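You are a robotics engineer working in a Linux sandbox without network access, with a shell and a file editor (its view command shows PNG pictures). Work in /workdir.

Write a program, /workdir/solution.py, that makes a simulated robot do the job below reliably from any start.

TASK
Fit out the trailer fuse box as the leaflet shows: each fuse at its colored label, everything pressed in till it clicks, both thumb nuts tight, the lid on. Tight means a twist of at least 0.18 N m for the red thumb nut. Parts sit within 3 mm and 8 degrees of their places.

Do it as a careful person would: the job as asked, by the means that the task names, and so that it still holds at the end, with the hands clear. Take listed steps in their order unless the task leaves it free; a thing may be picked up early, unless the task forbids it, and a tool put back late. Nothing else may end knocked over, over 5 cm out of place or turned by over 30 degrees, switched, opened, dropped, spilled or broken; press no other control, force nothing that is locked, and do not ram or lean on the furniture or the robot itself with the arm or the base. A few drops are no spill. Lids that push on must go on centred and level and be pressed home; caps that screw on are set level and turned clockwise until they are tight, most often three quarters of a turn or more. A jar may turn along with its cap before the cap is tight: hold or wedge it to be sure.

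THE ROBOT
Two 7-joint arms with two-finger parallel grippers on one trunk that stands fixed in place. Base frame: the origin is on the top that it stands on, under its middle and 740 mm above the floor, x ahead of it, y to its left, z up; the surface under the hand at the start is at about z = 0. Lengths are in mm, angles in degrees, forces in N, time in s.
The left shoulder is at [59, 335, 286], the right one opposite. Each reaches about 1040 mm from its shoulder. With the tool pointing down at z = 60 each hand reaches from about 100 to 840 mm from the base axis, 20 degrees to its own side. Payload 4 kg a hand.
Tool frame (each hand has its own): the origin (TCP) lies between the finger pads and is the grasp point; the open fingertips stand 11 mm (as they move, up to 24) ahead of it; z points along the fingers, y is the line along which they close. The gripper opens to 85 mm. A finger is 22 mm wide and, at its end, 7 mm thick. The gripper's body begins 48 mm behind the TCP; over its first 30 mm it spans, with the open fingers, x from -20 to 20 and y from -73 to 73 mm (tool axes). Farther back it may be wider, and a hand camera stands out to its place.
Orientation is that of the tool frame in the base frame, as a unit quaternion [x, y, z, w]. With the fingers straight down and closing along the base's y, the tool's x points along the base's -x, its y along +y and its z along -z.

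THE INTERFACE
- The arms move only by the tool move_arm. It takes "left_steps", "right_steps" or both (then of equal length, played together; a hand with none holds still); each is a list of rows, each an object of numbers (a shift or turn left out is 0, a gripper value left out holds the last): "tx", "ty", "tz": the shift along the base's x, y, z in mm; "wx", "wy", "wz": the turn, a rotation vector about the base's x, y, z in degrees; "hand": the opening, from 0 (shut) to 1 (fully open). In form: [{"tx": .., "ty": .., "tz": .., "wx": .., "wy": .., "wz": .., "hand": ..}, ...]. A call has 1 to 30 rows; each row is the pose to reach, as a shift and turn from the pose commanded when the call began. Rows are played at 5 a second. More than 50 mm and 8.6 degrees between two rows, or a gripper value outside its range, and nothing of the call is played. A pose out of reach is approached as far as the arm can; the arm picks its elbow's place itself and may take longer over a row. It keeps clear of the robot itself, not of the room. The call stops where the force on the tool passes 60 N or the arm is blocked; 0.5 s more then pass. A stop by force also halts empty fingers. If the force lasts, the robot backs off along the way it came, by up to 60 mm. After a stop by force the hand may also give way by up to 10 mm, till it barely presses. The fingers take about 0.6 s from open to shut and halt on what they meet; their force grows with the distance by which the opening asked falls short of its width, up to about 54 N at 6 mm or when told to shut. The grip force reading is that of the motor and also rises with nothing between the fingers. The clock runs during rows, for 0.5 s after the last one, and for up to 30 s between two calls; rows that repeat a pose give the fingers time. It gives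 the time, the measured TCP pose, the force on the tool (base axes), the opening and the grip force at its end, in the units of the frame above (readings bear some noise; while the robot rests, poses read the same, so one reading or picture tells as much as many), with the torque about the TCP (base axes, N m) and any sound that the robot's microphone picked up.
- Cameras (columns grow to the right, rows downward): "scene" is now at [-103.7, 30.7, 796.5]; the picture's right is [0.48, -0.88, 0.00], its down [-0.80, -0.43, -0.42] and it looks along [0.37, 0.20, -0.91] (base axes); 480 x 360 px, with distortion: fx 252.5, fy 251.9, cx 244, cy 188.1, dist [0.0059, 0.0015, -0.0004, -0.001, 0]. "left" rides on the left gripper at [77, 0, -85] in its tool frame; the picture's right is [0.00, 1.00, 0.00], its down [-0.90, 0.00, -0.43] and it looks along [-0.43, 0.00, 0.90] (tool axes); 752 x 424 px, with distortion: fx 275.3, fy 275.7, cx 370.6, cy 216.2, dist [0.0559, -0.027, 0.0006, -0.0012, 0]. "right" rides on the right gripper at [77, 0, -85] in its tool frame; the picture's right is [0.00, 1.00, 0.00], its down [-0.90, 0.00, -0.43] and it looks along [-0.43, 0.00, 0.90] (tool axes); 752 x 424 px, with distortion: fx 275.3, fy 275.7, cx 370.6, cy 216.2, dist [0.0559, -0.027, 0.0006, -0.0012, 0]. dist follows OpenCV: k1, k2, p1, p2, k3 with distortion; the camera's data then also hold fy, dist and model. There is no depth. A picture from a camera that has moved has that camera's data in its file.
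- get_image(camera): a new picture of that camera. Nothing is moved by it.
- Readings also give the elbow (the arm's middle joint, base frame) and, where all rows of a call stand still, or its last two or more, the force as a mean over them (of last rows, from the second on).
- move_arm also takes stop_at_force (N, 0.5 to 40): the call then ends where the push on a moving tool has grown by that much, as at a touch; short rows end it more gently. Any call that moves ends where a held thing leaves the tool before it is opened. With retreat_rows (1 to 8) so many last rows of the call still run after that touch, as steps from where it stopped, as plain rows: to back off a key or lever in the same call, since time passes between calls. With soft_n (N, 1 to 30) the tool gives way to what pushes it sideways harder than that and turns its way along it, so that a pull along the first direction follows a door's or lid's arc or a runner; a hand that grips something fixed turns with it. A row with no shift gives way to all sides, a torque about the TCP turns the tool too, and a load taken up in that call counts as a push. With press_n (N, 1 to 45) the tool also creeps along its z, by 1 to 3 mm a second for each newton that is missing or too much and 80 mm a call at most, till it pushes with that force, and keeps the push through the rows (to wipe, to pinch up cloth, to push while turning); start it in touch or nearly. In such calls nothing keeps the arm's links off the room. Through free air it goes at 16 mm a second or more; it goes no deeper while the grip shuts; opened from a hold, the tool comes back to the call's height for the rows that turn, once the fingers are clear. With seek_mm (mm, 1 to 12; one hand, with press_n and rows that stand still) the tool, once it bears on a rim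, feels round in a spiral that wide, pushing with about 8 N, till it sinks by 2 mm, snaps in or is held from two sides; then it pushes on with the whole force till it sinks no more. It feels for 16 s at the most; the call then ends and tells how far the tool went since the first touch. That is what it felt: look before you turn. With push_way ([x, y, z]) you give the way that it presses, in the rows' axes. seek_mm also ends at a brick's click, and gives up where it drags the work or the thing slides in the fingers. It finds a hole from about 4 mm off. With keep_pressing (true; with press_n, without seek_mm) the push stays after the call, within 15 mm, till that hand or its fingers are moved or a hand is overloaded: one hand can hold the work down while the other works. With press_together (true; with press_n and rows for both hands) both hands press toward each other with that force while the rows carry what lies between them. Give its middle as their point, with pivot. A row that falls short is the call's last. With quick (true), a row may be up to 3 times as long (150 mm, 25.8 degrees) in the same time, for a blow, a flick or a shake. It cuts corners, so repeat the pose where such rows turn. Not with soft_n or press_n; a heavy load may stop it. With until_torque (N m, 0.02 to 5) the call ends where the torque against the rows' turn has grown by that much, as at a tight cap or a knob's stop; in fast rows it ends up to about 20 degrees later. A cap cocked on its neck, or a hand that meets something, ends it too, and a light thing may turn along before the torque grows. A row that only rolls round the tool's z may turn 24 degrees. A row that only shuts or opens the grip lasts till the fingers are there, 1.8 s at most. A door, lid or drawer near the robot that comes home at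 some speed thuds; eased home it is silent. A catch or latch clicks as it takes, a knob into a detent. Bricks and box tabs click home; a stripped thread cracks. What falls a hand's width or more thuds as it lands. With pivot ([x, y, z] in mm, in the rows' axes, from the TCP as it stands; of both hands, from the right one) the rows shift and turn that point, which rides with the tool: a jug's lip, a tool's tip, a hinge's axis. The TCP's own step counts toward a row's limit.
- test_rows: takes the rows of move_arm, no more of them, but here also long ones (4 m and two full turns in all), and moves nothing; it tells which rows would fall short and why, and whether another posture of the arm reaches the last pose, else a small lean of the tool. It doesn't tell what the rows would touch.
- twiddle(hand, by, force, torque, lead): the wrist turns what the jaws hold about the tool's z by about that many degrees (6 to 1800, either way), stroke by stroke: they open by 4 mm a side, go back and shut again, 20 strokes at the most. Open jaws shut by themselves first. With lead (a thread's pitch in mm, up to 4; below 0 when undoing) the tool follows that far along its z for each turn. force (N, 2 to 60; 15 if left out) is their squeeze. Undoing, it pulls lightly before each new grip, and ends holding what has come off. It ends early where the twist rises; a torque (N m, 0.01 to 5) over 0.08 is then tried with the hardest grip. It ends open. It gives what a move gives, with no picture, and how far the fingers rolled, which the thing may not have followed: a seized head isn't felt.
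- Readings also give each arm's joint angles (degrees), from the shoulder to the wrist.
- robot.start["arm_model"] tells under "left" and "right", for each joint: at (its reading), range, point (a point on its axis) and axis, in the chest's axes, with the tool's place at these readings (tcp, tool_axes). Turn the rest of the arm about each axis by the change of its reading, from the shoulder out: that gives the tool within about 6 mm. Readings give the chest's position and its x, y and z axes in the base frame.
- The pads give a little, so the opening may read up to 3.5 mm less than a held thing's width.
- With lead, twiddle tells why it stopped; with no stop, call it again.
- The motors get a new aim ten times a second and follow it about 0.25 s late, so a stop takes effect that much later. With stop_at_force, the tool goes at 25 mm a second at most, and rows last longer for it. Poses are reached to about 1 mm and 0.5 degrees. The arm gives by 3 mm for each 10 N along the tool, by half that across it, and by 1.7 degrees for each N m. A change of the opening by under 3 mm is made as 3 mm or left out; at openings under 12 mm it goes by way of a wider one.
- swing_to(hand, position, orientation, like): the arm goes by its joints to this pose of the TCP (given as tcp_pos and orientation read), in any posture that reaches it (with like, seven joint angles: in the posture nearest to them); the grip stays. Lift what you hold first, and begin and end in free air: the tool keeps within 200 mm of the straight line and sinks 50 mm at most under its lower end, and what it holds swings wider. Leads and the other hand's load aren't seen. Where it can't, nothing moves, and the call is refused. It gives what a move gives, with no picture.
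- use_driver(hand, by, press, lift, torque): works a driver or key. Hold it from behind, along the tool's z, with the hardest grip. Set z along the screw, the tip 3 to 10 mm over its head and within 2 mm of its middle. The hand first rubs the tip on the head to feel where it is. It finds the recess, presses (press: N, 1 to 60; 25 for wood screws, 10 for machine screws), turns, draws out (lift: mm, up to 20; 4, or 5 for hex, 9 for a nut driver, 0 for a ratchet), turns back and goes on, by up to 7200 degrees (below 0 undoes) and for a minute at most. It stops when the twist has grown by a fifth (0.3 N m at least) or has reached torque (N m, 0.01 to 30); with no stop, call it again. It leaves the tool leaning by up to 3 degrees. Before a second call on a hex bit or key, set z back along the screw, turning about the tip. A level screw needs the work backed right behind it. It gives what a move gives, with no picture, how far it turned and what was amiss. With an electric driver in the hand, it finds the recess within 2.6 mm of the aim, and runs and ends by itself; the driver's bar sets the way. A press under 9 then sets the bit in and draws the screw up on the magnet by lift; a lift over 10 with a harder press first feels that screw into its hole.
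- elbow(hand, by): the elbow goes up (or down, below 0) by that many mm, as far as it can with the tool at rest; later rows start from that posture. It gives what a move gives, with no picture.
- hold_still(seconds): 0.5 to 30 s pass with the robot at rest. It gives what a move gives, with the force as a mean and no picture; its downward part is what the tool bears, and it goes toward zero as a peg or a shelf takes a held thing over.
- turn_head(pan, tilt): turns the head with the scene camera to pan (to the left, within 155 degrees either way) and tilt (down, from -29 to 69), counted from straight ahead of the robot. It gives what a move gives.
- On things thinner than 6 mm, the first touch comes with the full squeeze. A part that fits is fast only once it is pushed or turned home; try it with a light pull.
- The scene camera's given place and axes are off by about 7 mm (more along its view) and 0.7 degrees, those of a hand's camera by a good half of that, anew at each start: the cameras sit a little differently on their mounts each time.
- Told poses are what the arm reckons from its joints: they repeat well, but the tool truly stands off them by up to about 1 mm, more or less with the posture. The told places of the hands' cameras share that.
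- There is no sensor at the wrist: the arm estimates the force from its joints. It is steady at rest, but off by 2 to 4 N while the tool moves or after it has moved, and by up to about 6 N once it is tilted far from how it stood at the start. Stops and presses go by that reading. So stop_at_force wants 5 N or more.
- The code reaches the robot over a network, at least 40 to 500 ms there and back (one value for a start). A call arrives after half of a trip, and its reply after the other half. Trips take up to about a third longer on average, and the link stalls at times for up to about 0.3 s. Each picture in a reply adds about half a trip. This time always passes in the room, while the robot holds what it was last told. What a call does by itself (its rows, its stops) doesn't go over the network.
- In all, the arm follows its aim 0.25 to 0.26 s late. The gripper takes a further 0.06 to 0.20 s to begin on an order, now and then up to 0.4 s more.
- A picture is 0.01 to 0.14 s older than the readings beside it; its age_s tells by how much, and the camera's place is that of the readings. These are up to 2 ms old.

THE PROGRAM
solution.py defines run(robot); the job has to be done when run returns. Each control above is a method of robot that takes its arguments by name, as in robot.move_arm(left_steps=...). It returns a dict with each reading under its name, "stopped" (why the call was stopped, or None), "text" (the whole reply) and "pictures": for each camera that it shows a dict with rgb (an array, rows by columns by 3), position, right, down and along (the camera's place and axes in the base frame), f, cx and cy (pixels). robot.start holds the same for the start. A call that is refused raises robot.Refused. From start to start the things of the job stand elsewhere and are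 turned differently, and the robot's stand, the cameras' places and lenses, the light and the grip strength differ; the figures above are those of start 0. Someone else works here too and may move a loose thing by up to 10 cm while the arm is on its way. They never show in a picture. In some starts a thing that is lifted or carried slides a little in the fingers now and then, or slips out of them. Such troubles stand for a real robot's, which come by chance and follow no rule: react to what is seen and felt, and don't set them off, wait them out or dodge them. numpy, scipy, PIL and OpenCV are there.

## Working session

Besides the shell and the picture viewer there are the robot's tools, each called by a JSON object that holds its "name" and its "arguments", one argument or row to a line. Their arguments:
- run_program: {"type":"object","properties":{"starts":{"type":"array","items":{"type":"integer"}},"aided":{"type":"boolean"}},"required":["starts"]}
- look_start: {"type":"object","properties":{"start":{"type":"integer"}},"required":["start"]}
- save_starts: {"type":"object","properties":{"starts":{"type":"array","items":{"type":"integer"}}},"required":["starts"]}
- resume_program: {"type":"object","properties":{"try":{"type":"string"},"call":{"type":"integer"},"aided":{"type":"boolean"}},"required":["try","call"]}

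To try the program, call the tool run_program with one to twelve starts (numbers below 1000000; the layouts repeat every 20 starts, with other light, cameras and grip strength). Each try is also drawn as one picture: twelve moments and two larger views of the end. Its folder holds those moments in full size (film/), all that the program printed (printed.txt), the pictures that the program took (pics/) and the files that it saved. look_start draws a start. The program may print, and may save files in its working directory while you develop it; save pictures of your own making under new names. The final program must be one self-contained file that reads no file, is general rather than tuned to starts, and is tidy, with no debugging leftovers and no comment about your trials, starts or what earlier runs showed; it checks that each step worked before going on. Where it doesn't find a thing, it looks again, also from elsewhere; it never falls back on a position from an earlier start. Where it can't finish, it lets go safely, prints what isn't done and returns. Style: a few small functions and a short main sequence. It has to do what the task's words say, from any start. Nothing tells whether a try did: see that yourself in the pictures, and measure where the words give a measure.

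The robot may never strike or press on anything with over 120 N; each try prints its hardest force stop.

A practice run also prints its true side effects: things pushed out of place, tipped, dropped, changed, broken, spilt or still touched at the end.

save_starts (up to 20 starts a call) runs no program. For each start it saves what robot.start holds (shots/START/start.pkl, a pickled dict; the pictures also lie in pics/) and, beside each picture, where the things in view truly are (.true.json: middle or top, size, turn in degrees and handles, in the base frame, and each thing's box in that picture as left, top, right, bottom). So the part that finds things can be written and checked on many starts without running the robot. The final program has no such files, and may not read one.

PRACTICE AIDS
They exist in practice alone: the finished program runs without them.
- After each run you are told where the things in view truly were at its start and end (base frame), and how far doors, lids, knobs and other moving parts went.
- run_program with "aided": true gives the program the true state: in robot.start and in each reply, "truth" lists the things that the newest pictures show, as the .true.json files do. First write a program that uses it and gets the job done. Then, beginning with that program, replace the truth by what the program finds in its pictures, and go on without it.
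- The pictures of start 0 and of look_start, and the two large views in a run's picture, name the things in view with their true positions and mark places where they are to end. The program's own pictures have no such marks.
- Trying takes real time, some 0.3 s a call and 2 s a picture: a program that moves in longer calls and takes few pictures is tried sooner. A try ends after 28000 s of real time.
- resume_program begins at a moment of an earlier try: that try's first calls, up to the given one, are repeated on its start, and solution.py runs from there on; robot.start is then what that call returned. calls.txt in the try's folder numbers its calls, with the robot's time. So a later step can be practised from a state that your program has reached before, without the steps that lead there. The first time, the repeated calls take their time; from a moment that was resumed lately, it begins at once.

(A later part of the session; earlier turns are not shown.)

```bash
cd /workdir && wc -l src/*.py && cat src/a_geom.py src/c_arm.py
```

```text
  179 src/a_geom.py
  294 src/b_see.py
  155 src/c_arm.py
  140 src/d_bench.py
  181 src/e_find.py
  300 src/f_handle.py
  164 src/g_job.py
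 1413 total
"""Fits out the trailer fuse box: relays, blade fuses, main fuse, thumb nuts and lid.

Lengths are in mm and angles in degrees; poses are 4 x 4 matrices in the base frame.
"""
from collections import Counter, defaultdict
from contextlib import suppress
from dataclasses import dataclass, replace
from functools import lru_cache
from itertools import islice, product
from operator import itemgetter

import cv2
import numpy as np
from numpy.linalg import inv, norm
from scipy.optimize import least_squares
from scipy.spatial.transform import Rotation


class Trouble(Exception):
    """A step did not work out."""


# ---------------------------------------------------------------- geometry

def shift(x=0., y=0., z=0.):
    pose = np.eye(4)
    pose[:3, 3] = x, y, z
    return pose


def turn(x=0., y=0., z=0.):
    pose = np.eye(4)
    pose[:3, :3] = cv2.Rodrigues(np.radians([x, y, z], dtype=float))[0]
    return pose


def apply(pose, points):
    return np.asarray(points) @ pose[:3, :3].T + pose[:3, 3]


def flat(x, y, yaw, z=0.):
    return shift(x, y, z) @ turn(z=yaw)


def heading_of(pose):
    return np.degrees(np.arctan2(pose[1, 0], pose[0, 0]))


def difference(start, end):
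    """The shift and the rotation vector, in base axes, that lead from one pose to another."""
    return end[:3, 3] - start[:3, 3], Rotation.from_matrix(end[:3, :3] @ start[:3, :3].T).as_rotvec(degrees=True)


def displaced(pose, move, rotation=(0, 0, 0)):
    """The pose shifted, and turned about its own origin, along the base axes."""
    return shift(*pose[:3, 3] + move) @ turn(*rotation) @ shift(*-pose[:3, 3]) @ pose


DOWN = turn(y=180)


@dataclass
class Solid:
    """An upright box or cylinder of one paint."""
    paint: str
    x: float
    y: float
    bottom: float
    top: float
    length: float
    width: float = None

    def __post_init__(self):
        self.round = self.width is None
        if self.round:
            angles = np.radians(np.arange(0, 360, 22.5))
            outline = np.c_[np.cos(angles), np.sin(angles)] * self.length * .506
        else:
            outline = np.array([(1, 1), (-1, 1), (-1, -1), (1, -1)]) * (self.length / 2, self.width / 2)
        self.outline = outline + (self.x, self.y)
        self.middle = np.array([self.x, self.y, (self.bottom + self.top) / 2])
        self.half = np.array([self.length, self.width or self.length, self.top - self.bottom]) / 2
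        sides = np.roll(outline, -1, 0) - outline
        outward = np.c_[sides[:, 1], -sides[:, 0], 0 * sides[:, 0]] / norm(sides, axis=1)[:, None]
        self.normals = np.r_[outward, [(0, 0, -1), (0, 0, 1)]]
        self.offsets = np.r_[(outward[:, :2] * self.outline).sum(1), -self.bottom, self.top]

    def hides(self, points, eye):
        depth = self.offsets - .15 - points @ self.normals.T
        rate = (eye - points) @ self.normals.T + 1e-9
        enter = np.where(rate < 0, depth / rate, 0).max(1).clip(0)
        return enter < np.where(rate > 0, depth / rate, 1).min(1)


class Shape:
    """Solids that belong together, with sample points on their edges and faces."""

    def __init__(self, spacing, *solids):
        self.solids, edges, faces = solids, [], []

        def between(a, b, spacing):
            count = max(round(norm(np.subtract(b, a)) / spacing), 1)
            return np.linspace(a, b, 2 * count + 1)[1::2]

        for s in solids:
            paint = list(PAINTS).index(s.paint)
            for i, (a, b) in enumerate(zip(s.outline, np.roll(s.outline, -1, 0))):
                side, before = s.normals[i], s.normals[:-2][i - 1]
                lines = [([*a, s.bottom], [*b, s.bottom], s.normals[-2], False), ([*a, s.top], [*b, s.top], s.normals[-1], False),
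                         ([*a, s.bottom], [*a, s.top], before, s.round)]
                for start, end, other, smooth in lines:
                    if norm(np.subtract(end, start)) > spacing / 4:
                        edges += [[*p, *side, *other, paint, smooth] for p in between(start, end, spacing)]
                if s.top - s.bottom > spacing / 2 and (i % 2 or not s.round):
                    faces += [[*p, z, *side, paint] for p in between(a, b, 2 * spacing) for z in between(s.bottom, s.top, 2 * spacing)]
            spread = s.half[:2] * (.75 if s.round else 1)
            faces += [[s.x + x, s.y + y, z, 0, 0, up, paint] for x, y in product(*(between(-h, h, 2 * spacing) for h in spread))
                      for z, up in ((s.bottom, -1), (s.top, 1))]
        self.edges, self.faces = np.array(edges), np.array(faces)
        corners = np.array([s.middle + sign * s.half for s in solids for sign in (-1, 1)])
        self.middles, self.halves, self.rounds = (np.array([getattr(s, name) for s in solids]) for name in ("middle", "half", "round"))
        self.middle, self.half, self.top = (corners.max(0) + corners.min(0)) / 2, np.ptp(corners, axis=0) / 2, corners[:, 2].max()

    def gap(self, balls, pose):
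        """The least distance, up to 30 mm, between the shape at a pose and some balls (x, y, z, radius)."""
        points, radii = (balls[:, :3] - pose[:3, 3]) @ pose[:3, :3], balls[:, 3]
        close = (abs(points - self.middle) - self.half).max(1) < radii + 30
        offsets = abs(points[close, None] - self.middles)
        beyond = offsets - self.halves
        across = np.where(self.rounds, norm(offsets[..., :2], axis=2) - self.halves[:, 0], beyond[..., :2].max(2))
        return (np.maximum(across, beyond[..., 2]) - radii[close, None]).min(initial=30)

    def balls(self, pose):
        return np.pad(apply(pose, self.edges[::3, :3]), ((0, 0), (0, 1)))

    def visible(self, points, eye):
        return ~np.any([s.hides(points, eye) for s in self.solids], axis=0)


# ---------------------------------------------------------------- the things of the job

PAINTS = {"table": (130, 130, 130), "dark": (56, 53, 55), "white": (215, 213, 208), "metal": (150, 150, 152), "mirror": (150, 150, 152), "wood": (185, 147, 111),
          "red": (190, 80, 80), "orange": (215, 125, 60), "yellow": (179, 156, 55), "green": (71, 125, 75), "blue": (68, 96, 185),
          "teal": (73, 136, 142), "glass": (112, 128, 122)}

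# A plug-in part has its origin under the middle of its body, z toward its top and its key toward -x.
BLADES = [Solid("metal", 0, y, -12, 0, 1.6, 8) for y in (-8, 8)]
PINS = [Solid("metal", x, y, -12, 0, 1, 6) for x, y in ((-8, 0), (8, 0), (0, -7.4), (0, 7.4))]
SHAPES = {colour: Shape(3, Solid(colour, 0, 0, 0, 21, 9, 29), *BLADES) for colour in ("red", "orange", "yellow", "green", "blue")}
SHAPES["breaker"] = Shape(3, Solid("mirror", 0, 0, 0, 28, 9, 29), Solid("dark", 0, 0, 28, 31, 5, 9), *BLADES)
SHAPES["relay"] = Shape(3, Solid("dark", 0, 0, 0, 27, 28, 28), Solid("white", -15.5, 0, 0, 27, 3, 4), *PINS)
SHAPES["flasher"] = Shape(3, Solid("white", 0, 0, 0, 7, 28, 28), Solid("white", -15.25, 0, .5, 7, 2.5, 3.6), Solid("teal", 0, 0, 7, 31, 26), *PINS)
SHAPES["main fuse"] = Shape(3, Solid("white", 0, 0, 1.2, 13, 22, 28), Solid("mirror", 0, 0, 0, 1.2, 18, 83))
SHAPES["nut"] = Shape(3, Solid("red", 0, 0, 0, 19, 25.5), Solid("dark", 0, 0, 19, 19.1, 8))
SHAPES["lid"] = Shape(5, Solid("glass", 0, 0, 0, 58, 156, 223), Solid("dark", 0, 0, 58, 76, 12, 59))
BODIES = {shape: Shape(3, *shape.solids[:-2]) for shape in SHAPES.values() if shape.solids[-1] is BLADES[-1]}
RESTS = dict.fromkeys(SHAPES, [turn(y=tilt) for tilt in (0, 45, 90, 130)] + [turn(x=45), turn(x=90)])
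RESTS["nut"] = RESTS["main fuse"] = [turn(), turn(y=90)]
RESTS["relay"] = RESTS["flasher"] = [turn(y=tilt) @ turn(z=roll) for tilt, roll in ((0, 0), (180, 0), (90, 0), (90, 90), (90, 270), (90, 167), (90, 193), (98, 180))]

# The box has x toward its relay sockets; rows are listed from its left (+y) to its right.
SOCKETS = list(zip(("relay", "flasher", "relay", "relay"), [(47, y) for y in (78, 26, -26, -78)]))
HOLDERS = list(zip(("green", "yellow", "breaker", "orange", "blue", "red", "orange", "yellow", "green", "breaker"),
                   product((-6, -47), (80, 40, 0, -40, -80))))
STUDS = [(31, -150), (-31, -150)]
BOX = Shape(4.5, Solid("mirror", 0, -30, 0, 4, 170, 308), Solid("dark", 0, 0, 4, 12, 156, 224), Solid("dark", 0, 0, 12, 22, 148, 216),
            *[Solid(kind if kind in PAINTS else "white", x - 18.1, y, 22, 22.3, 12.3, 30.35) for kind, (x, y) in HOLDERS],
            *[Solid("dark", x, y, 22, 40, 16, 36) for _, (x, y) in HOLDERS], *[Solid("dark", x, y, 22, 40, 35, 35) for _, (x, y) in SOCKETS],
            *[Solid("red", x, y, 4, 30, 21) for x, y in STUDS], *[Solid("metal", x, y, 30, 41, 6) for x, y in STUDS])
FUSES = [kind for kind, shape in SHAPES.items() if shape in BODIES]
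RACK_PLACES = [(FUSES, x, y) for x, y in product((-25, 20), range(-92, 93, 46))] + [(["main fuse"], -78, 60), (["nut"], -78, -30), (["nut"], -78, -90)]
RACK = Shape(10, Solid("wood", 0, 0, 0, 10, 220, 240), Solid("wood", -23, 0, 10, 22, 174, 240), Solid("wood", 98, 0, 10, 22, 24, 240),
             *[Solid("dark", x, 0, 22, 22.1, 2.5, 240) for x in (-25, 20)])
LEAFLET = Shape(15, Solid("white", 149, 0, -2, 0, 298, 421))
LEAFLET_LEAN = turn(y=-62)
LEAFLET_AND_STAND = Shape(500, Solid("white", 150, 0, -180, 0, 304, 425))
CABLE = Shape(500, Solid("red", 31, -125, 4, 14, 8, 34))
TRUNK = Shape(500, Solid("dark", 0, 0, 0, 70, 92), Solid("dark", -5, 0, 70, 115, 135, 64), Solid("dark", -20, 0, 115, 350, 70, 50),
              Solid("dark", -55, 0, 350, 850, 90, 50), *[Solid("white", 60, y, 0, 340, 105) for y in (-330, 330)])


# ---------------------------------------------------------------- arms

SHOULDER = {"left": np.array([60., 330, 286]), "right": np.array([60., -330, 286])}
JOINT_SIGNS = {"left": np.array([-1, 1, 1, 1, 1, 1, 1]), "right": np.array([1, 1, -1, 1, -1, 1, -1])}
UPPER_ARM, FOREARM, HAND_LENGTH = 421, 314, 310
FULL_OPENING, LOWEST_WAY, HOVER, HANDOVER_SLACK = 85, 110, 50, 16


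def posture(side, pose):
    """The joint angles that reach a tool pose with the elbow straight up, or None."""
    wrist = pose[:3, 3] - HAND_LENGTH * pose[:3, 2] - SHOULDER[side]
    span = norm(wrist)
    if not 250 < span < 722:
        return None
    heading = np.degrees(np.arctan2(wrist[1], wrist[0]))
    bend = np.degrees(np.arccos((span ** 2 - UPPER_ARM ** 2 - FOREARM ** 2) / (2 * UPPER_ARM * FOREARM)))
    lean = np.degrees(np.arccos(wrist[2] / span) - np.arccos((UPPER_ARM ** 2 + span ** 2 - FOREARM ** 2) / (2 * UPPER_ARM * span)))
    m = (turn(z=heading) @ turn(y=lean + bend)).T @ pose @ turn(z=180)
    swivel, pitch, roll = np.degrees([np.arctan2(m[1, 2], m[0, 2]), np.arccos(np.clip(m[2, 2], -1, 1)), np.arctan2(m[2, 1], -m[2, 0])])
    return np.array([heading, lean, 0, bend, swivel, pitch, roll]) * JOINT_SIGNS[side]


def elbow_and_tool(side, angles):
    heading, lean, twist, bend, swivel, pitch, roll = angles * JOINT_SIGNS[side]
    elbow = shift(*SHOULDER[side]) @ turn(z=heading) @ turn(y=lean) @ turn(z=twist) @ shift(z=UPPER_ARM)
    return elbow[:3, 3], elbow @ turn(y=bend) @ shift(z=FOREARM) @ turn(z=swivel) @ turn(y=pitch) @ turn(z=roll + 180) @ shift(z=HAND_LENGTH)


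def strain(side, pose):
    """How awkward a tool pose is for an arm: 0 for an easy one, infinite if it is out of reach."""
    angles = posture(side, pose)
    if angles is None:
        return np.inf
    heading, _, _, bend, swivel, pitch, roll = abs(angles)
    load = np.array([(heading - 70) / 45, (bend - 130) / 15, (55 - bend) / 35, (swivel - 50) / 60, (pitch - 90) / 20, (25 - pitch) / 22, (roll - 110) / 52])
    return np.inf if load.max() > 1 else (load.clip(0) ** 2 + 3 * load.clip(0) ** 8).sum()


@lru_cache(None)
def hand_balls(opening):
    """Balls (x, y, z, radius) in the tool frame that stand for fingers, gripper body, camera and wrist."""
    balls = [(0, 0, z, 47) for z in range(-115, -340, -25)] + [(0, y, -75, 30) for y in (-30, 0, 30)] + [(x, 0, -98, 34) for x in (50, 78)]
    for low, high in finger_boxes(opening):
        spacing = 4 if high[2] > -10 else 8
        axes = [np.linspace(a, b, int((b - a) / spacing) + 2) for a, b in zip(low, high)]
        balls += [(*p, 0 if spacing == 4 else 2) for p in product(*axes) if p[2] == high[2] or p[0] in (low[0], high[0]) and p[1] in (low[1], high[1])]
    return np.array(balls)


@lru_cache(None)
def hand_shape(opening, with_camera=True):
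    boxes = finger_boxes(opening) + [((20, -34, -132), (112, 34, -86))] * with_camera
    return Shape(500, Solid("dark", 0, 0, -340, -75, 84), *[Solid("dark", (a + d) / 2, (b + e) / 2, c, f, d - a, e - b) for (a, b, c), (d, e, f) in boxes])


def arm_balls(side, pose, opening):
    balls = hand_balls(round(opening)).copy()
    balls[:, :3] = apply(pose, balls[:, :3])
    elbow = elbow_and_tool(side, posture(side, pose))[0]
    return np.r_[balls, np.linspace([*elbow, 60], [*apply(pose, (0, 0, -HAND_LENGTH)), 55], 7)]


class Arm:
    """One arm; it keeps track of the pose last asked for."""

    def __init__(self, robot, side):
        self.robot, self.side, self.reply = robot, side, robot.start
        self.pose = self.measured()
        self.camera, self.box, self.held, self.grip, self.clicked = Camera(), None, None, None, False

    def reading(self, name):
        return np.array(self.reply[f"{self.side}_{name}"], float)

    def measured(self):
        pose = shift(*self.reading("tcp_pos"))
        pose[:3, :3] = Rotation.from_quat(self.reading("orientation")).as_matrix()
        return pose

    @property
    def width(self):
        return float(self.reading("gripper_width"))

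    @property
    def carried(self):
        """The pose of the held part."""
        return self.measured() @ inv(self.grip.pose)

    def hand(self, with_camera=True):
        return hand_shape(round(self.width), with_camera), self.measured()

    def look(self):
        picture = self.robot.get_image(camera=self.side)["pictures"][self.side]
        return View(picture, self.camera, self.measured(), self.width)

    def note(self, reply):
        self.reply = reply
        self.clicked |= "snap" in str(reply.get("heard")) or "click" in str(reply.get("heard"))
        return reply["stopped"]

    def swing(self, pose, like=None):
        """Goes to a pose by the joints; returns whether the robot took the order."""
        try:
            stopped = self.note(self.robot.swing_to(hand=self.side, position=pose[:3, 3].tolist(), like=list(posture(self.side, pose) if like is None else like),
                                                    orientation=Rotation.from_matrix(pose[:3, :3]).as_quat().tolist()))
        except self.robot.Refused:
            return False
        self.pose = self.measured() if stopped else pose
        if stopped:
            raise Trouble(stopped)
        return True

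    def relax(self):
        """Aims at the pose that the tool really has, which takes off any push."""
        self.pose = self.measured()
        self.swing(self.pose, self.reading("joint angles"))

    def move(self, *waypoints, opening=None, step=48, rest=0, **options):
        """Moves through the waypoints on straight lines; returns why it was stopped, or None."""
        poses, last = [], self.pose
        for goal in waypoints:
            move, rotation = difference(last, goal)
            only_rolls = norm(move) < .01 and norm(np.cross(rotation, last[:3, 2])) < .01
            count = int(max(norm(move) / step, norm(rotation) / (22 if only_rolls else 8.4)) + .999)
            poses += [displaced(last, move * i / count, rotation * i / count) for i in range(1, count + 1)]
            last = goal
        poses += [last] * rest
        grip = {} if opening is None else {"hand": min(opening / FULL_OPENING, 1)}
        for first in range(0, len(poses), 30):
            rows = [dict(zip(("tx", "ty", "tz", "wx", "wy", "wz"), np.r_[difference(self.pose, p)].tolist()), **grip) for p in poses[first:first + 30]]
            stopped = self.note(self.robot.move_arm(**{f"{self.side}_steps": rows}, **options))
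            if stopped:
                self.relax()
                return stopped
            self.pose = poses[first:first + 30][-1]

    def go(self, *waypoints, **options):
        """A move that has to run to its end."""
        stopped = self.move(*waypoints, **options)
        if stopped:
            raise Trouble(stopped)


def finger_tips(opening):
    """How far the fingertips stand ahead of the TCP."""
    return np.interp(opening, (0, 10, 28, 42, 60, 85), (23.6, 23.5, 22.3, 20.8, 17.6, 11))


def finger_boxes(opening):
    """Lower and upper corners, in the tool frame, of boxes that hold the fingers."""
    inner, tip = opening / 2, finger_tips(opening)
    parts = [(11, 0, 7.5, tip - 38, tip), (11, 0, 13.5, tip - 44, tip - 7), (16, 0, 33, tip - 62, tip - 40), (19.5, 0, 52 - inner / 2, -75, tip - 52)]
    return [((-x, min(ys), back), (x, max(ys), front)) for x, near, far, back, front in parts
            for ys in ((inner + near, inner + far), (-inner - near, -inner - far))]
```

```bash
cd /workdir && cat src/g_job.py
```

```text
# ---------------------------------------------------------------- the job

TRIES = 8
LIGHT_PUSH, FIRM_PUSH = 8, 52
SEARCH = [(0, 0), (-1.4, 0), (1.4, 0), (0, -2), (0, 2), (-2.8, 0), (2.8, 0)]


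def bring(bench, kind, seats):
    """Fetches a part and holds it closely over its seat; returns the arm and the seat."""
    arm = fetch(bench, kind, seats)
    seat = arm.box @ seat_options(bench, arm, arm.grip, seats)[0][1]
    park(bench, bench.other(arm))
    travel(bench, arm, shift(z=60 if kind == "lid" else 35) @ seat @ arm.grip.pose)
    if not still_holds(arm):
        raise Trouble("it slipped out of the fingers")
    if kind == "flasher":
        check_roll(arm)
    arm.move(shift(z=15) @ seat @ arm.grip.pose, stop_at_force=12, rest=1)
    arm.clicked = False
    return arm, seat


def height_over(arm, seat):
    return arm.carried[2, 3] - seat[2, 3]


def press(arm, seat, force):
    """Pushes down in small steps until the part clicks or meets the force; high over its seat, less is enough to tell that it is caught.

    Under load the arm gives way sideways too, so each step steers the part back over its aim. The aim follows what guides the part."""
    idle, aim = arm.reading("force"), seat[:3, 3]
    for _ in range(50):
        push, height = arm.reading("force") - idle, height_over(arm, seat)
        if arm.clicked or height < -6 or push[2] > (force if height < 10 else min(force, 22)):
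            break
        aim = aim + .1 * (push - push.clip(-3, 3))
        if arm.move(shift(*(aim - arm.carried[:3, 3] + .15 * push)[:2], -1.5) @ arm.pose, rest=1):
            break
    arm.relax()


def insert(arm, seat, force):
    """Pushes the held part toward its seat, feeling round for the opening, until it clicks, is nearly down or won't come up again."""
    start = shift(z=1) @ arm.pose
    for aim in (seat @ shift(*offset) for offset in SEARCH):
        arm.move(displaced(start, aim[:3, 3] - seat[:3, 3]), step=8, rest=1)
        if not still_holds(arm) or height_over(arm, seat) < 8:
            return arm.relax()
        press(arm, aim, force)
        if arm.clicked or height_over(arm, seat) < (2 if force == FIRM_PUSH else 7):
            return
    raise Trouble("it doesn't go in")


def push_home(bench, arm, seat):
    """Lets go of a part that sticks short of its click and pushes on its top, beside a breaker's button; takes it again if that is no good."""
    part, grip = arm.held, min(grips(arm.held.kind), key=lambda grip: (grip.use != "fit", norm(grip.pose[:3, :3] - arm.grip.pose[:3, :3])))
    pushes = make_grips("push", (0, 1, 0), (0, 0, -1), (0, 0, part.shape.top - 3 * (part.kind == "breaker")), 14)
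    let_go(arm)
    arm.grip = min(pushes, key=lambda push: strain(arm.side, seat @ push.pose))
    with suppress(Trouble):
        travel(bench, arm, shift(z=15) @ seat @ arm.grip.pose, arm.grip.width)
        press(arm, seat, FIRM_PUSH)
    if not arm.clicked:
        travel(bench, arm, shift(z=HOVER) @ seat @ grip.pose, grip.width + 10)
        arm.move(shift(z=2) @ seat @ grip.pose, stop_at_force=12)
        arm.held, arm.grip = part, grip
        raise Trouble("it doesn't click")


def leave(bench, arm, part):
    """Lets go of a part that is in its place."""
    bench.parts.append(part)
    with suppress(Trouble):
        let_go(arm)


def plug_in(bench, kind, place, height=35):
    arm, seat = bring(bench, kind, [flat(*place, yaw, height) for yaw in ((0,) if kind in ("relay", "flasher") else (0, 180))])
    insert(arm, seat, FIRM_PUSH)
    if not arm.clicked:
        push_home(bench, arm, seat)
    leave(bench, arm, Part(kind, seat, measured=True, fitted=True))


def lay_main_fuse(bench):
    arm, seat = bring(bench, "main fuse", [flat(0, STUDS[0][1], yaw, 30) for yaw in (90, -90)])
    insert(arm, seat, LIGHT_PUSH)
    if not still_holds(arm):
        raise Trouble("it slipped out of the fingers")
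    part = Part("main fuse", seat)
    leave(bench, arm, part)
    confirm(bench, arm, part)
    part.measured = part.fitted = True


def tighten(arm, stance):
    """Twiddles a nut down until its twist has stopped the wrist twice in a row; returns whether that came about."""
    tight = 0
    for _ in range(12):
        stopped = str(arm.note(arm.robot.twiddle(hand=arm.side, by=1800, torque=.3, lead=.25)))
        tight = tight + 1 if "twist" in stopped else 0
        arm.relax()
        if tight == 2 or "nothing" in stopped:
            return tight == 2
        arm.move(opening=40, rest=2)
        arm.move(displaced(stance, (0, 0, 0), (0, 0, heading_of(arm.pose) - heading_of(stance))), rest=1)
    return False


def screw_on(bench, stud):
    arm, seat = bring(bench, "nut", [flat(*stud, yaw, 39.3) for yaw in range(0, 360, 45)])
    insert(arm, seat, LIGHT_PUSH)
    if not still_holds(arm):
        raise Trouble("it slipped out of the fingers")
    if height_over(arm, seat) > 1.2:
        arm.move(rest=2, press_n=LIGHT_PUSH, seek_mm=4)
        arm.relax()
    if not tighten(arm, seat @ grips("nut")[0].pose):
        raise Trouble("it didn't get tight")
    leave(bench, arm, Part("nut", shift(z=-7.3) @ seat, measured=True, fitted=True))


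def steps():
    """The steps in the leaflet's order: name, function and its arguments."""
    return ([("finding the things", get_bearings)]
            + [(f"{kind} at {place}", plug_in, kind, place) for kind, place in SOCKETS + HOLDERS]
            + [("main fuse", lay_main_fuse)]
            + [(f"thumb nut at {stud}", screw_on, stud) for stud in STUDS]
            + [("lid", plug_in, "lid", (0, 0), 12)])


def attempt(bench, name, step, *arguments):
    """Tries a step several times; returns whether it was done."""
    for _ in range(TRIES):
        try:
            step(bench, *arguments)
            return True
        except Trouble as trouble:
            print(f"{name}: {trouble}")
            for _ in range(3):
                with suppress(Trouble):
                    recover(bench)
                    break
    return False


def withdraw(bench):
    """Lays down what the hands still hold and takes them out of the way."""
    for arm in bench.arms:
        with suppress(Trouble):
            if arm.held:
                set_down(bench, arm, [])
            park(bench, arm)


def run(robot):
    bench, todo = Bench(robot), steps()
    while todo and attempt(bench, *todo[0]):
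        todo.pop(0)
    withdraw(bench)
    print("Not done: " + "; ".join(step[0] for step in todo) if todo else "The fuse box is fitted out.")
```

```bash
cd /workdir && cat src/d_bench.py src/f_handle.py
```

```text
# ---------------------------------------------------------------- moving about the bench

@dataclass(eq=False)
class Part:
    kind: str
    pose: np.ndarray
    measured: bool = False
    fitted: bool = False
    troubles: int = 0
    tried: tuple = ()

    @property
    def shape(self):
        return SHAPES[self.kind]

    @property
    def middle(self):
        return apply(self.pose, (0, 0, self.shape.top / 2))


class Bench:
    """The two arms and what is known of the things around them."""

    def __init__(self, robot):
        self.robot, self.arms = robot, [Arm(robot, side) for side in SHOULDER]
        self.fixtures, self.parts, self.views, self.blanks = {TRUNK: np.eye(4)}, [], [], defaultdict(list)
        self.ground = None

    def other(self, arm):
        return self.arms[arm is self.arms[0]]

    def loose(self, kind=None):
        return [part for part in self.parts if not part.fitted and kind in (None, part.kind)]

    def gap(self, balls, but=(), floor=0):
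        things = [*self.fixtures.items(), *((part.shape, part.pose) for part in self.parts if part not in but)]
        return min((balls[:, 2] - balls[:, 3]).min() - floor, *(shape.gap(balls, pose) for shape, pose in things))

    def room(self, arm, pose, opening, but=()):
        """The clearance of an arm at a pose; below zero if it collides or can't reach."""
        return -np.inf if posture(arm.side, pose) is None else self.gap(arm_balls(arm.side, pose, opening), but)

    def leeway(self, arm, pose, floor=0):
        """The clearance of an arm and of what it carries, from the other hand too."""
        if posture(arm.side, pose) is None:
            return -np.inf
        balls = arm_balls(arm.side, pose, arm.width)
        if arm.held:
            balls = np.r_[balls, arm.held.shape.balls(pose @ inv(arm.grip.pose))]
        shape, place = self.other(arm).hand()
        return min(self.gap(balls, floor=floor), shape.gap(balls, place))


def way_out(bench, arm, pose, height, pull):
    """Poses that back the tool out to a height, part of the way also toward the shoulder, and the least leeway between them."""
    inward = (SHOULDER[arm.side] - pose[:3, 3]) * (1, 1, 0)
    first, last = (pose @ shift(z=-max(0, z - pose[2, 3]) / max(-pose[2, 2], .5)) for z in (LOWEST_WAY, height))
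    last = displaced(last, pull * inward / norm(inward))
    return [first, last], min(bench.leeway(arm, between) for between in np.linspace(first, last, 6)[1:])


def route(bench, arm, goal):
    """The lowest free way to a goal, else the least tight one, or None: poses that lead out, across (as the joints swing) and in."""
    best, ends = (-6, None), lru_cache(None)(lambda end, height, pull: way_out(bench, arm, (arm.pose, goal)[end], height, pull))
    for height, *pulls in sorted(product((LOWEST_WAY, 150, 200, 260, 330, 400), (0, 150, -100), (0, 150, -100)), key=lambda way: np.abs(way).sum()):
        (out, one), (back, other) = (ends(end, height, pull) for end, pull in enumerate(pulls))
        if min(one, other) - 6 > best[0]:
            first, last = posture(arm.side, out[-1]), posture(arm.side, back[-1])
            first[6] += 360 * np.round((arm.reading("joint angles") - first)[[4, 6]].sum() / 360)
            across = [elbow_and_tool(arm.side, angles)[1] for angles in np.linspace(first, last, int(abs(last - first).max() / 4) + 2)]
            spare = min(one - 6, other - 6, *(bench.leeway(arm, pose, floor=66) - 12 for pose in across))
            best = max(best, (spare, (out, across[1:], [back[0], goal])), key=itemgetter(0))
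            if spare > 0:
                break
    return best[1]


def travel(bench, arm, goal, opening=None):
    """Takes the tool up, across and down to the goal."""
    way = route(bench, arm, goal)
    if not way:
        raise Trouble("there is no free way for the arm")
    out, across, back = way
    if abs(posture(arm.side, across[-1]) - arm.reading("joint angles")).max() > 35:
        arm.go(*out)
        half = len(across) // 2
        if arm.swing(across[-1]):
            across = []
        elif arm.swing(across[half]):
            across = [] if arm.swing(across[-1]) else across[half:]
        out = []
    arm.go(*out, *across[1:-1:2], *across[-1:], *back, opening=opening, rest=1)
    if norm(difference(goal, arm.measured())[0]) > 4:
        raise Trouble("the arm fell short")


def park(bench, arm):
    outward = np.sign(SHOULDER[arm.side][1])
    goal = flat(290, 600 * outward, 170 * outward, 330) @ DOWN
    if norm(difference(arm.pose, goal)[0]) > 5:
        travel(bench, arm, goal, None if arm.held else FULL_OPENING)


def viewpoints(bench, arm, spot, height):
    """Free tool poses from which the hand's camera looks down on a spot, each with its awkwardness."""
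    found = []
    for yaw, (ahead, aside), higher in product(range(0, 360, 20), ((40, 0), (-20, 0), (-75, 0), (0, 80), (0, -80)), (0, 70)):
        pose = flat(*spot[:2], yaw, height + higher) @ shift(-ahead, aside) @ DOWN
        cost = strain(arm.side, pose) + abs(ahead - 40) / 80 + abs(aside) / 80 + higher / 50
        if cost < np.inf and bench.room(arm, pose, FULL_OPENING) > 15:
            found.append((cost, pose))
    return found


def pick_viewpoints(choices, count):
    """A few easy viewpoints from different sides, and their cost."""
    picked, total = [], 0
    for _ in range(count):
        costs = [cost + sum(3 * (pose[:3, 0] @ other[:3, 0] + .5).clip(0) for other in picked) for cost, pose in choices]
        picked += [choices[np.argmin(costs)][1]] if choices else []
        total += min(costs, default=np.inf)
    return total, picked


def look_round(bench, spot, height, count=3, arms=None):
    """Pictures of a spot from several sides, taken by the arm that gets there best."""
    plans = [(*pick_viewpoints(viewpoints(bench, arm, spot, height), count), arm) for arm in arms or bench.arms]
    _, poses, arm = min(plans, key=lambda plan: plan[0] + norm(plan[2].pose[:2, 3] - spot[:2]) / 500)
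    views = []
    if poses:
        park(bench, bench.other(arm))
    for pose in sorted(poses, key=lambda pose: posture(arm.side, pose)[6], reverse=bool(arm.reading("joint angles")[6] > 0)):
        with suppress(Trouble):
            travel(bench, arm, pose, FULL_OPENING)
            views.append(arm.look())
    if not views:
        raise Trouble("no hand gets a view of the place")
    return views


# ---------------------------------------------------------------- picking up, handing over, setting down

SLID = .05


@dataclass(eq=False)
class Grip:
    """A pose of the tool in a part's frame. It serves to "fit" the part, to "hand over", to "push" it home or only to "shift" it."""
    use: str
    pose: np.ndarray
    width: float
    cost: float = 0


def make_grips(use, closing, approach, tips, width, cost=0):
    """The two grips, half a turn apart, that put the middle of the fingertips at a point."""
    pose = shift(*np.subtract(tips, finger_tips(width) * np.array(approach)))
    pose[:3, :3] = np.transpose([np.cross(closing, approach), closing, approach])
    return [Grip(use, pose @ turn(z=roll), width, cost) for roll in (0, 180)]


@lru_cache(None)
def grips(kind):
    """The grips that serve to fit a part or to hand it over."""
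    shape, axes, found = SHAPES[kind], np.eye(3), []
    axis, tips, width = {"relay": (1, 13, 28), "flasher": (1, 16, 28), "breaker": (0, 13, 9), "main fuse": (0, 2, 22), "nut": (0, 6, 26.2),
                         "lid": (0, 61, 14)}.get(kind, (0, 8.5, 9))
    for tilt in (0, 15, -15, 28, -28):
        found += make_grips("fit", axes[axis], -turn(*axes[axis] * tilt)[:3, 2], (0, 0, tips + abs(tilt) / 7), width, abs(tilt) / 5)
    if kind == "nut":
        return [replace(found[0], pose=turn(z=roll) @ found[0].pose) for roll in range(0, 360, 45)]
    for axis, sign, depth in product(*([(1,), (1, -1), (3.5, 2)] if kind in FUSES else [(0, 1), (1, -1), (7, 2)] if kind in ("relay", "flasher") else [()])):
        approach = sign * axes[1 - axis]
        tips = shape.middle * axes[axis] + depth * approach + (0, 0, 0 if kind == "relay" and axis else 2.5)
        found += make_grips("hand over", axes[axis], approach, tips, 2 * shape.half[axis], 3 + 2 * (depth < 3))
    return found


@lru_cache(None)
def shifting_grips(kind):
    """Grips from all sides, also shallow ones and off the middle, that get a part out of an awkward place."""
    shape, found = SHAPES[kind], []
    for axis, angle, depth, aside in product(range(3), range(0, 360, 15), (7, 3.5, 1, -1.5), (0, 9, -9)):
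        closing = np.eye(3)[axis]
        approach = turn(*closing * angle)[:3, :3] @ np.roll(closing, 1)
        across = np.cross(closing, approach)
        tips = (0, 0, shape.top / 2) + depth * approach + aside * across
        points = shape.edges[:, :3] - tips
        span = points[(points @ approach < 0) & (abs(points @ across) < 11.5), axis]
        if span.size and np.ptp(span) < 50:
            found += make_grips("shift", closing, approach, tips + closing * (span.min() + span.max()) / 2, np.ptp(span), abs(aside) / 4 - depth / 2 + (axis == 2))
    return found


def pick_options(bench, part, choice, least):
    """The ways to take a part with a choice of grips and a least clearance: cost, arm, grip and opening, the best first."""
    options = []
    for arm, grip in product(bench.arms, choice):
        pose = part.pose @ grip.pose
        if pose[2, 2] > -.6:
            continue
        cost = grip.cost + strain(arm.side, pose) + 6 * (1 + pose[2, 2]) + norm(arm.pose[:2, 3] - pose[:2, 3]) / 800 + 3 * part.tried.count(grip)
        if cost < np.inf and bench.room(arm, pose, grip.width, [part]) > least and bench.room(arm, pose @ shift(z=-HOVER), grip.width + 16, [part]) > 4:
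            for slack in (16, 11, 7):
                room = min(bench.room(arm, shift(z=4) @ pose, grip.width + slack, [part]), 4)
                if min(room - .3, bench.room(arm, pose, grip.width + slack, [part])) > least:
                    options.append((cost + 1.5 * (4 - room) + (16 - slack) ** 2 / 19, arm, grip, grip.width + slack))
    return sorted(options, key=itemgetter(0))


def seat_options(bench, arm, grip, seats):
    """The seats (in the box's frame) that an arm can serve with a grip, each with its cost, the best first."""
    poses = [(arm.box @ seat @ grip.pose, seat) for seat in seats]
    options = [(strain(arm.side, pose) + strain(arm.side, shift(z=40) @ pose), seat) for pose, seat in poses
               if bench.room(arm, shift(z=3) @ pose, grip.width + 6, bench.loose()) > (-2 if arm.held else 0)]
    return sorted((option for option in options if option[0] < np.inf), key=itemgetter(0))


def meeting_options(bench, giver, kind, grip, seats):
    """The ways to hand a part over: cost, the giver's tool pose and the taker's grip, the best first."""
    taker, options = bench.other(giver), []
    toward = np.sign(SHOULDER[taker.side][1])
    for other in [other for other in grips(kind) if other.use == "fit" and not other.cost]:
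        relative = inv(grip.pose) @ other.pose
        balls = [hand_balls(round(other.width + slack)) for slack in (0, HANDOVER_SLACK)]
        seat_costs = [cost for cost, _ in seat_options(bench, taker, other, seats)]
        if not seat_costs or min(hand_shape(round(grip.width)).gap(some, inv(relative)) for some in balls) < .5:
            continue
        for x, y, z, yaw in product((290, 350, 410), (0, 70, -70), (150, 210), (0, 20, -20)):
            for roll in (90, -90):
                pose = flat(x, y, yaw, z) @ turn(x=45 * toward) @ DOWN @ turn(z=roll)
                if (pose @ relative)[2, 2] < 0:
                    cost = strain(giver.side, pose) + strain(taker.side, pose @ relative) + strain(taker.side, pose @ relative @ shift(z=-HOVER))
                    options.append((cost + seat_costs[0] + z / 100 + abs(yaw) / 40 + abs(y) / 200, pose, other))
    for cost, pose, other in sorted(options, key=itemgetter(0)):
        taking = pose @ inv(grip.pose) @ other.pose
        if cost < np.inf and min(bench.gap(arm_balls(arm.side, at, 40), floor=66) for arm, at in ((giver, pose), (taker, taking))) > 14:
            yield cost, pose, other


def plan_pick(bench, part, seats):
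    """The best way to take a part straight toward its seat, or None."""
    for _, arm, grip, opening in pick_options(bench, part, grips(part.kind), .2):
        if part.tried.count(grip) < 2 and (seat_options(bench, arm, grip, seats) if grip.use == "fit" else any(meeting_options(bench, arm, part.kind, grip, seats))):
            return arm, grip, opening


def plan_shift(bench, part):
    """The best way to take a part only to lay it down elsewhere, if need be with the fingers brushing something; or None."""
    for least in (.2, -2):
        for _, arm, grip, opening in pick_options(bench, part, grips("lid") if part.kind == "lid" else shifting_grips(part.kind), least):
            return arm, grip, opening


def close_look(bench, arm):
    """A picture in which the hands hide only what is really behind them."""
    view = arm.look()
    view.blockers = [each.hand(each is not arm) for each in bench.arms if norm(each.pose[:3, 3] - arm.pose[:3, 3]) < 250]
    return view


def confirm(bench, arm, part):
    """Checks with one picture that a part is where it is thought to be; returns its exact pose."""
    shape = BODIES.get(part.shape, part.shape) if part.pose[2, 2] > .95 else part.shape
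    score, pose = climb(shape, [close_look(bench, arm)], part.pose, (1, 1, 0, 0, 0, 1.5), (2, 1, 1, 1), 60)
    if score < STILL_THERE / (2 if part.kind == "lid" else 1) or norm(apply(pose, shape.middle) - apply(part.pose, shape.middle)) > 4 + shape.top / 30:
        raise Trouble("it isn't where it should be")
    return part.pose if part.kind == "lid" else pose


def shut(arm, grip):
    """Shuts the fingers and returns the grip that they got: one that is somewhat off its width serves only to shift the part."""
    arm.go(opening=0, rest=2)
    misfit = abs(arm.width - grip.width)
    if not still_holds(arm) or misfit > 4.5 and grip.use != "shift":
        raise Trouble("the fingers didn't get hold of it")
    return grip if misfit < 1.7 else replace(grip, use="shift")


def let_go(arm, back=HOVER, slack=9):
    arm.held = None
    arm.go(opening=arm.width + slack, rest=2)
    arm.go(arm.pose @ shift(z=-back))


def pick(bench, arm, part, grip, opening):
    part.tried += (grip,)
    park(bench, bench.other(arm))
    travel(bench, arm, part.pose @ grip.pose @ shift(z=-HOVER), max(opening, 40))
    part.measured = False
    part.pose = confirm(bench, arm, part)
    goal = part.pose @ grip.pose
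    arm.go(goal @ shift(z=-HOVER), opening=opening, rest=1)
    if arm.move(goal, stop_at_force=12, rest=1) and norm(difference(goal, arm.pose)[0]) > 3:
        raise Trouble("the fingers met something on their way")
    grip = shut(arm, grip)
    actual = inv(part.pose) @ arm.measured()
    actual = actual @ shift(y=(inv(actual) @ grip.pose)[1, 3])
    actual[:3, :3] = grip.pose[:3, :3]
    arm.held, arm.grip = part, replace(grip, pose=actual)
    bench.parts.remove(part)
    bench.blanks[part.kind].append(part.middle)
    arm.go(shift(z=HOVER) @ arm.pose, step=25)


def still_holds(arm):
    return arm.width > 5


def check_hold(arm, views):
    """Looks whether the held part has slid between the pads, and if so, notes where it sits now."""
    if not still_holds(arm):
        raise Trouble("it slipped out of the fingers")
    tool, shape = arm.measured(), arm.held.shape
    expected, axes = arm.carried, np.kron(np.eye(2), tool[:3, :3].T)
    settled = climb(shape, views, expected, np.diag((.4, .4, .4, 0, 0, 0)) @ axes, (1, 1), 40)[0]
    starts = [displaced(expected, (0, 0, -drop)) for drop in (0, 5)]
    score, pose = max((climb(shape, views, start, np.diag((2, .4, 2, 0, 5, 0)) @ axes, (3, 2, 2, 1, 1, 1)) for start in starts), key=itemgetter(0))
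    if score > settled + SLID and norm(shape.balls(pose) - shape.balls(expected), axis=1).max() > 3.5:
        arm.grip = replace(arm.grip, pose=inv(pose) @ tool)
    return settled, score, inv(expected) @ pose


def check_roll(arm):
    """Notes how far the round flasher has rolled between the pads, by the lower edge of its base against the dark socket."""
    view, rolls = arm.look(), [flat(x, 0, roll) for x, roll in product(np.arange(-6, 6.1, .5), range(-35, 36))]
    front = 14 * np.sign((inv(arm.carried) @ view.pose)[0, 3])
    edge, brightness = view.project(np.linspace((front, -13, 0), (front, 13, 0), 14), arm.carried @ rolls), view.layer(.7)[..., 0]
    contrast = (sample(brightness, edge + (0, 1)) - sample(brightness, edge - (0, 1))).mean(1)
    arm.grip = replace(arm.grip, pose=turn(z=-heading_of(rolls[contrast.argmax()])) @ arm.grip.pose)


def hand_over(bench, giver, meeting, grip):
    """Lets the other hand take the part by its top."""
    taker, part = bench.other(giver), giver.held
    travel(bench, giver, meeting)
    travel(bench, taker, meeting @ inv(giver.grip.pose) @ grip.pose @ shift(z=-HOVER), 50)
    check_hold(giver, [close_look(bench, arm) for arm in bench.arms])
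    goal = giver.carried @ grip.pose
    taker.go(goal @ shift(z=-30), opening=grip.width + HANDOVER_SLACK, rest=1)
    taker.go(goal, stop_at_force=12, rest=1)
    taker.held, taker.grip = part, shut(taker, grip)
    let_go(giver, slack=24)
    park(bench, giver)


def resting_poses(kind):
    """Poses, each with its cost, in which a part may be left on the table."""
    shape = SHAPES[kind]
    rests = [turn(y=90), turn(y=-90)] if kind in FUSES else [turn(x=90), turn(x=-90), turn(y=90)] if kind in ("relay", "flasher") else []
    return [(cost, turn(z=yaw) @ rest @ shift(*-shape.middle)) for cost, rest in [(0, rest) for rest in rests] + [(9, turn())] for yaw in range(0, 360, 30)]


def free_spots(bench, radius):
    """Places on the table with room all round them, the roomiest and handiest for both arms first."""
    rated = [(bench.gap(np.array([(*spot, 10, radius)]), floor=-200), spot) for spot in product(range(130, 520, 30), range(-300, 700, 30))]
    return [spot for gap, spot in sorted(rated, key=lambda one: norm(np.subtract(one[1], (300, 0))) - 8 * one[0]) if gap > 0]


def lowest(balls):
    return (balls[:, 2] - balls[:, 3]).min()


def laying_option(bench, arm, spot):
    """The best tool pose that lays the held part on a spot, as nearly at rest as the grip allows, and the part as it will lie; or None."""
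    part, options = arm.held, []
    for (cost, rest), lean in product(resting_poses(part.kind), (0, 20, -20, 40, -40)):
        pose = shift(*spot, 15) @ displaced(rest, (0, 0, 0), lean * (rest @ arm.grip.pose)[:3, 1]) @ arm.grip.pose
        if pose[2, 2] < -.55 and posture(arm.side, pose) is not None:
            pose = shift(z=1 - lowest(np.r_[part.shape.balls(pose @ inv(arm.grip.pose)), arm_balls(arm.side, pose, arm.width)])) @ pose
            options.append((cost + strain(arm.side, pose) + abs(lean) / 8 + 3 * (1 + pose[2, 2]), pose, rest))
    for cost, pose, rest in sorted(options, key=itemgetter(0))[:12]:
        if cost < np.inf and bench.room(arm, shift(z=5) @ pose, arm.width + 14) > 4 and route(bench, arm, shift(z=HOVER) @ pose):
            return pose, Part(part.kind, shift(*spot, -lowest(part.shape.balls(rest))) @ rest)


def set_down(bench, arm, seats):
    """Lays the held part on the table, if possible where it can be taken toward its seat."""
    spots = free_spots(bench, norm(arm.held.shape.half[:2]) + (10 if arm.held.kind == "lid" else 30))
    chosen = None
    for option in islice(filter(None, (laying_option(bench, arm, spot) for spot in spots[:120:4])), 10):
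        chosen = chosen or option
        if not seats or plan_pick(bench, option[1], seats):
            chosen = option
            break
    if not chosen:
        raise Trouble("there is no room to lay it down")
    travel(bench, arm, shift(z=HOVER) @ chosen[0])
    arm.move(chosen[0], stop_at_force=10)
    bench.parts.insert(0, chosen[1])
    let_go(arm, slack=14)


def take(bench, kind, seats):
    """Picks up a part of a kind, or else the neighbour that is in the way."""
    part = find(bench, kind)
    plan = plan_pick(bench, part, seats) or plan_shift(bench, part)
    if not plan:
        part = min(bench.loose(), key=lambda other: (other is part, norm(other.middle - part.middle)))
        if not part.measured:
            return examine(bench, part)
        plan = plan_shift(bench, part)
    if not plan:
        raise Trouble("no hand gets at it")
    pick(bench, plan[0], part, *plan[1:])


def fetch(bench, kind, seats):
    """Gets a part of a kind into a hand that can fit it; returns that arm."""
    for _ in range(10):
        arm = next((arm for arm in bench.arms if arm.held), None)
        use = arm and arm.held.kind == kind and arm.grip.use
        meeting = use == "hand over" and next(meeting_options(bench, arm, kind, arm.grip, seats), None)
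        if not arm:
            take(bench, kind, seats)
        elif use == "fit" and seat_options(bench, arm, arm.grip, seats):
            return arm
        elif meeting:
            hand_over(bench, arm, *meeting[1:])
        else:
            set_down(bench, arm, use and seats)
    raise Trouble("it doesn't come to lie well")


def recover(bench):
    """After a trouble: backs the hands off and looks for what they have lost. A part that gives trouble twice gets a new grip."""
    for arm in sorted(bench.arms, key=lambda arm: arm.held is not None):
        arm.relax()
        if arm.held:
            arm.move(opening=0, rest=2)
        if arm.held and still_holds(arm) and not arm.move(shift(z=max(1, LOWEST_WAY - arm.pose[2, 3])) @ arm.pose, stop_at_force=40):
            arm.held.troubles += 1
            arm.grip = replace(arm.grip, use=arm.grip.use if arm.held.troubles % 2 else "shift")
        elif arm.held or arm.pose[2, 3] < 320:
            lost, spot = arm.held, arm.pose[:3, 3] * (1, 1, 0)
            let_go(arm)
            if lost:
                take_stock(bench, look_round(bench, spot, 230), lost.kind, spot)
```

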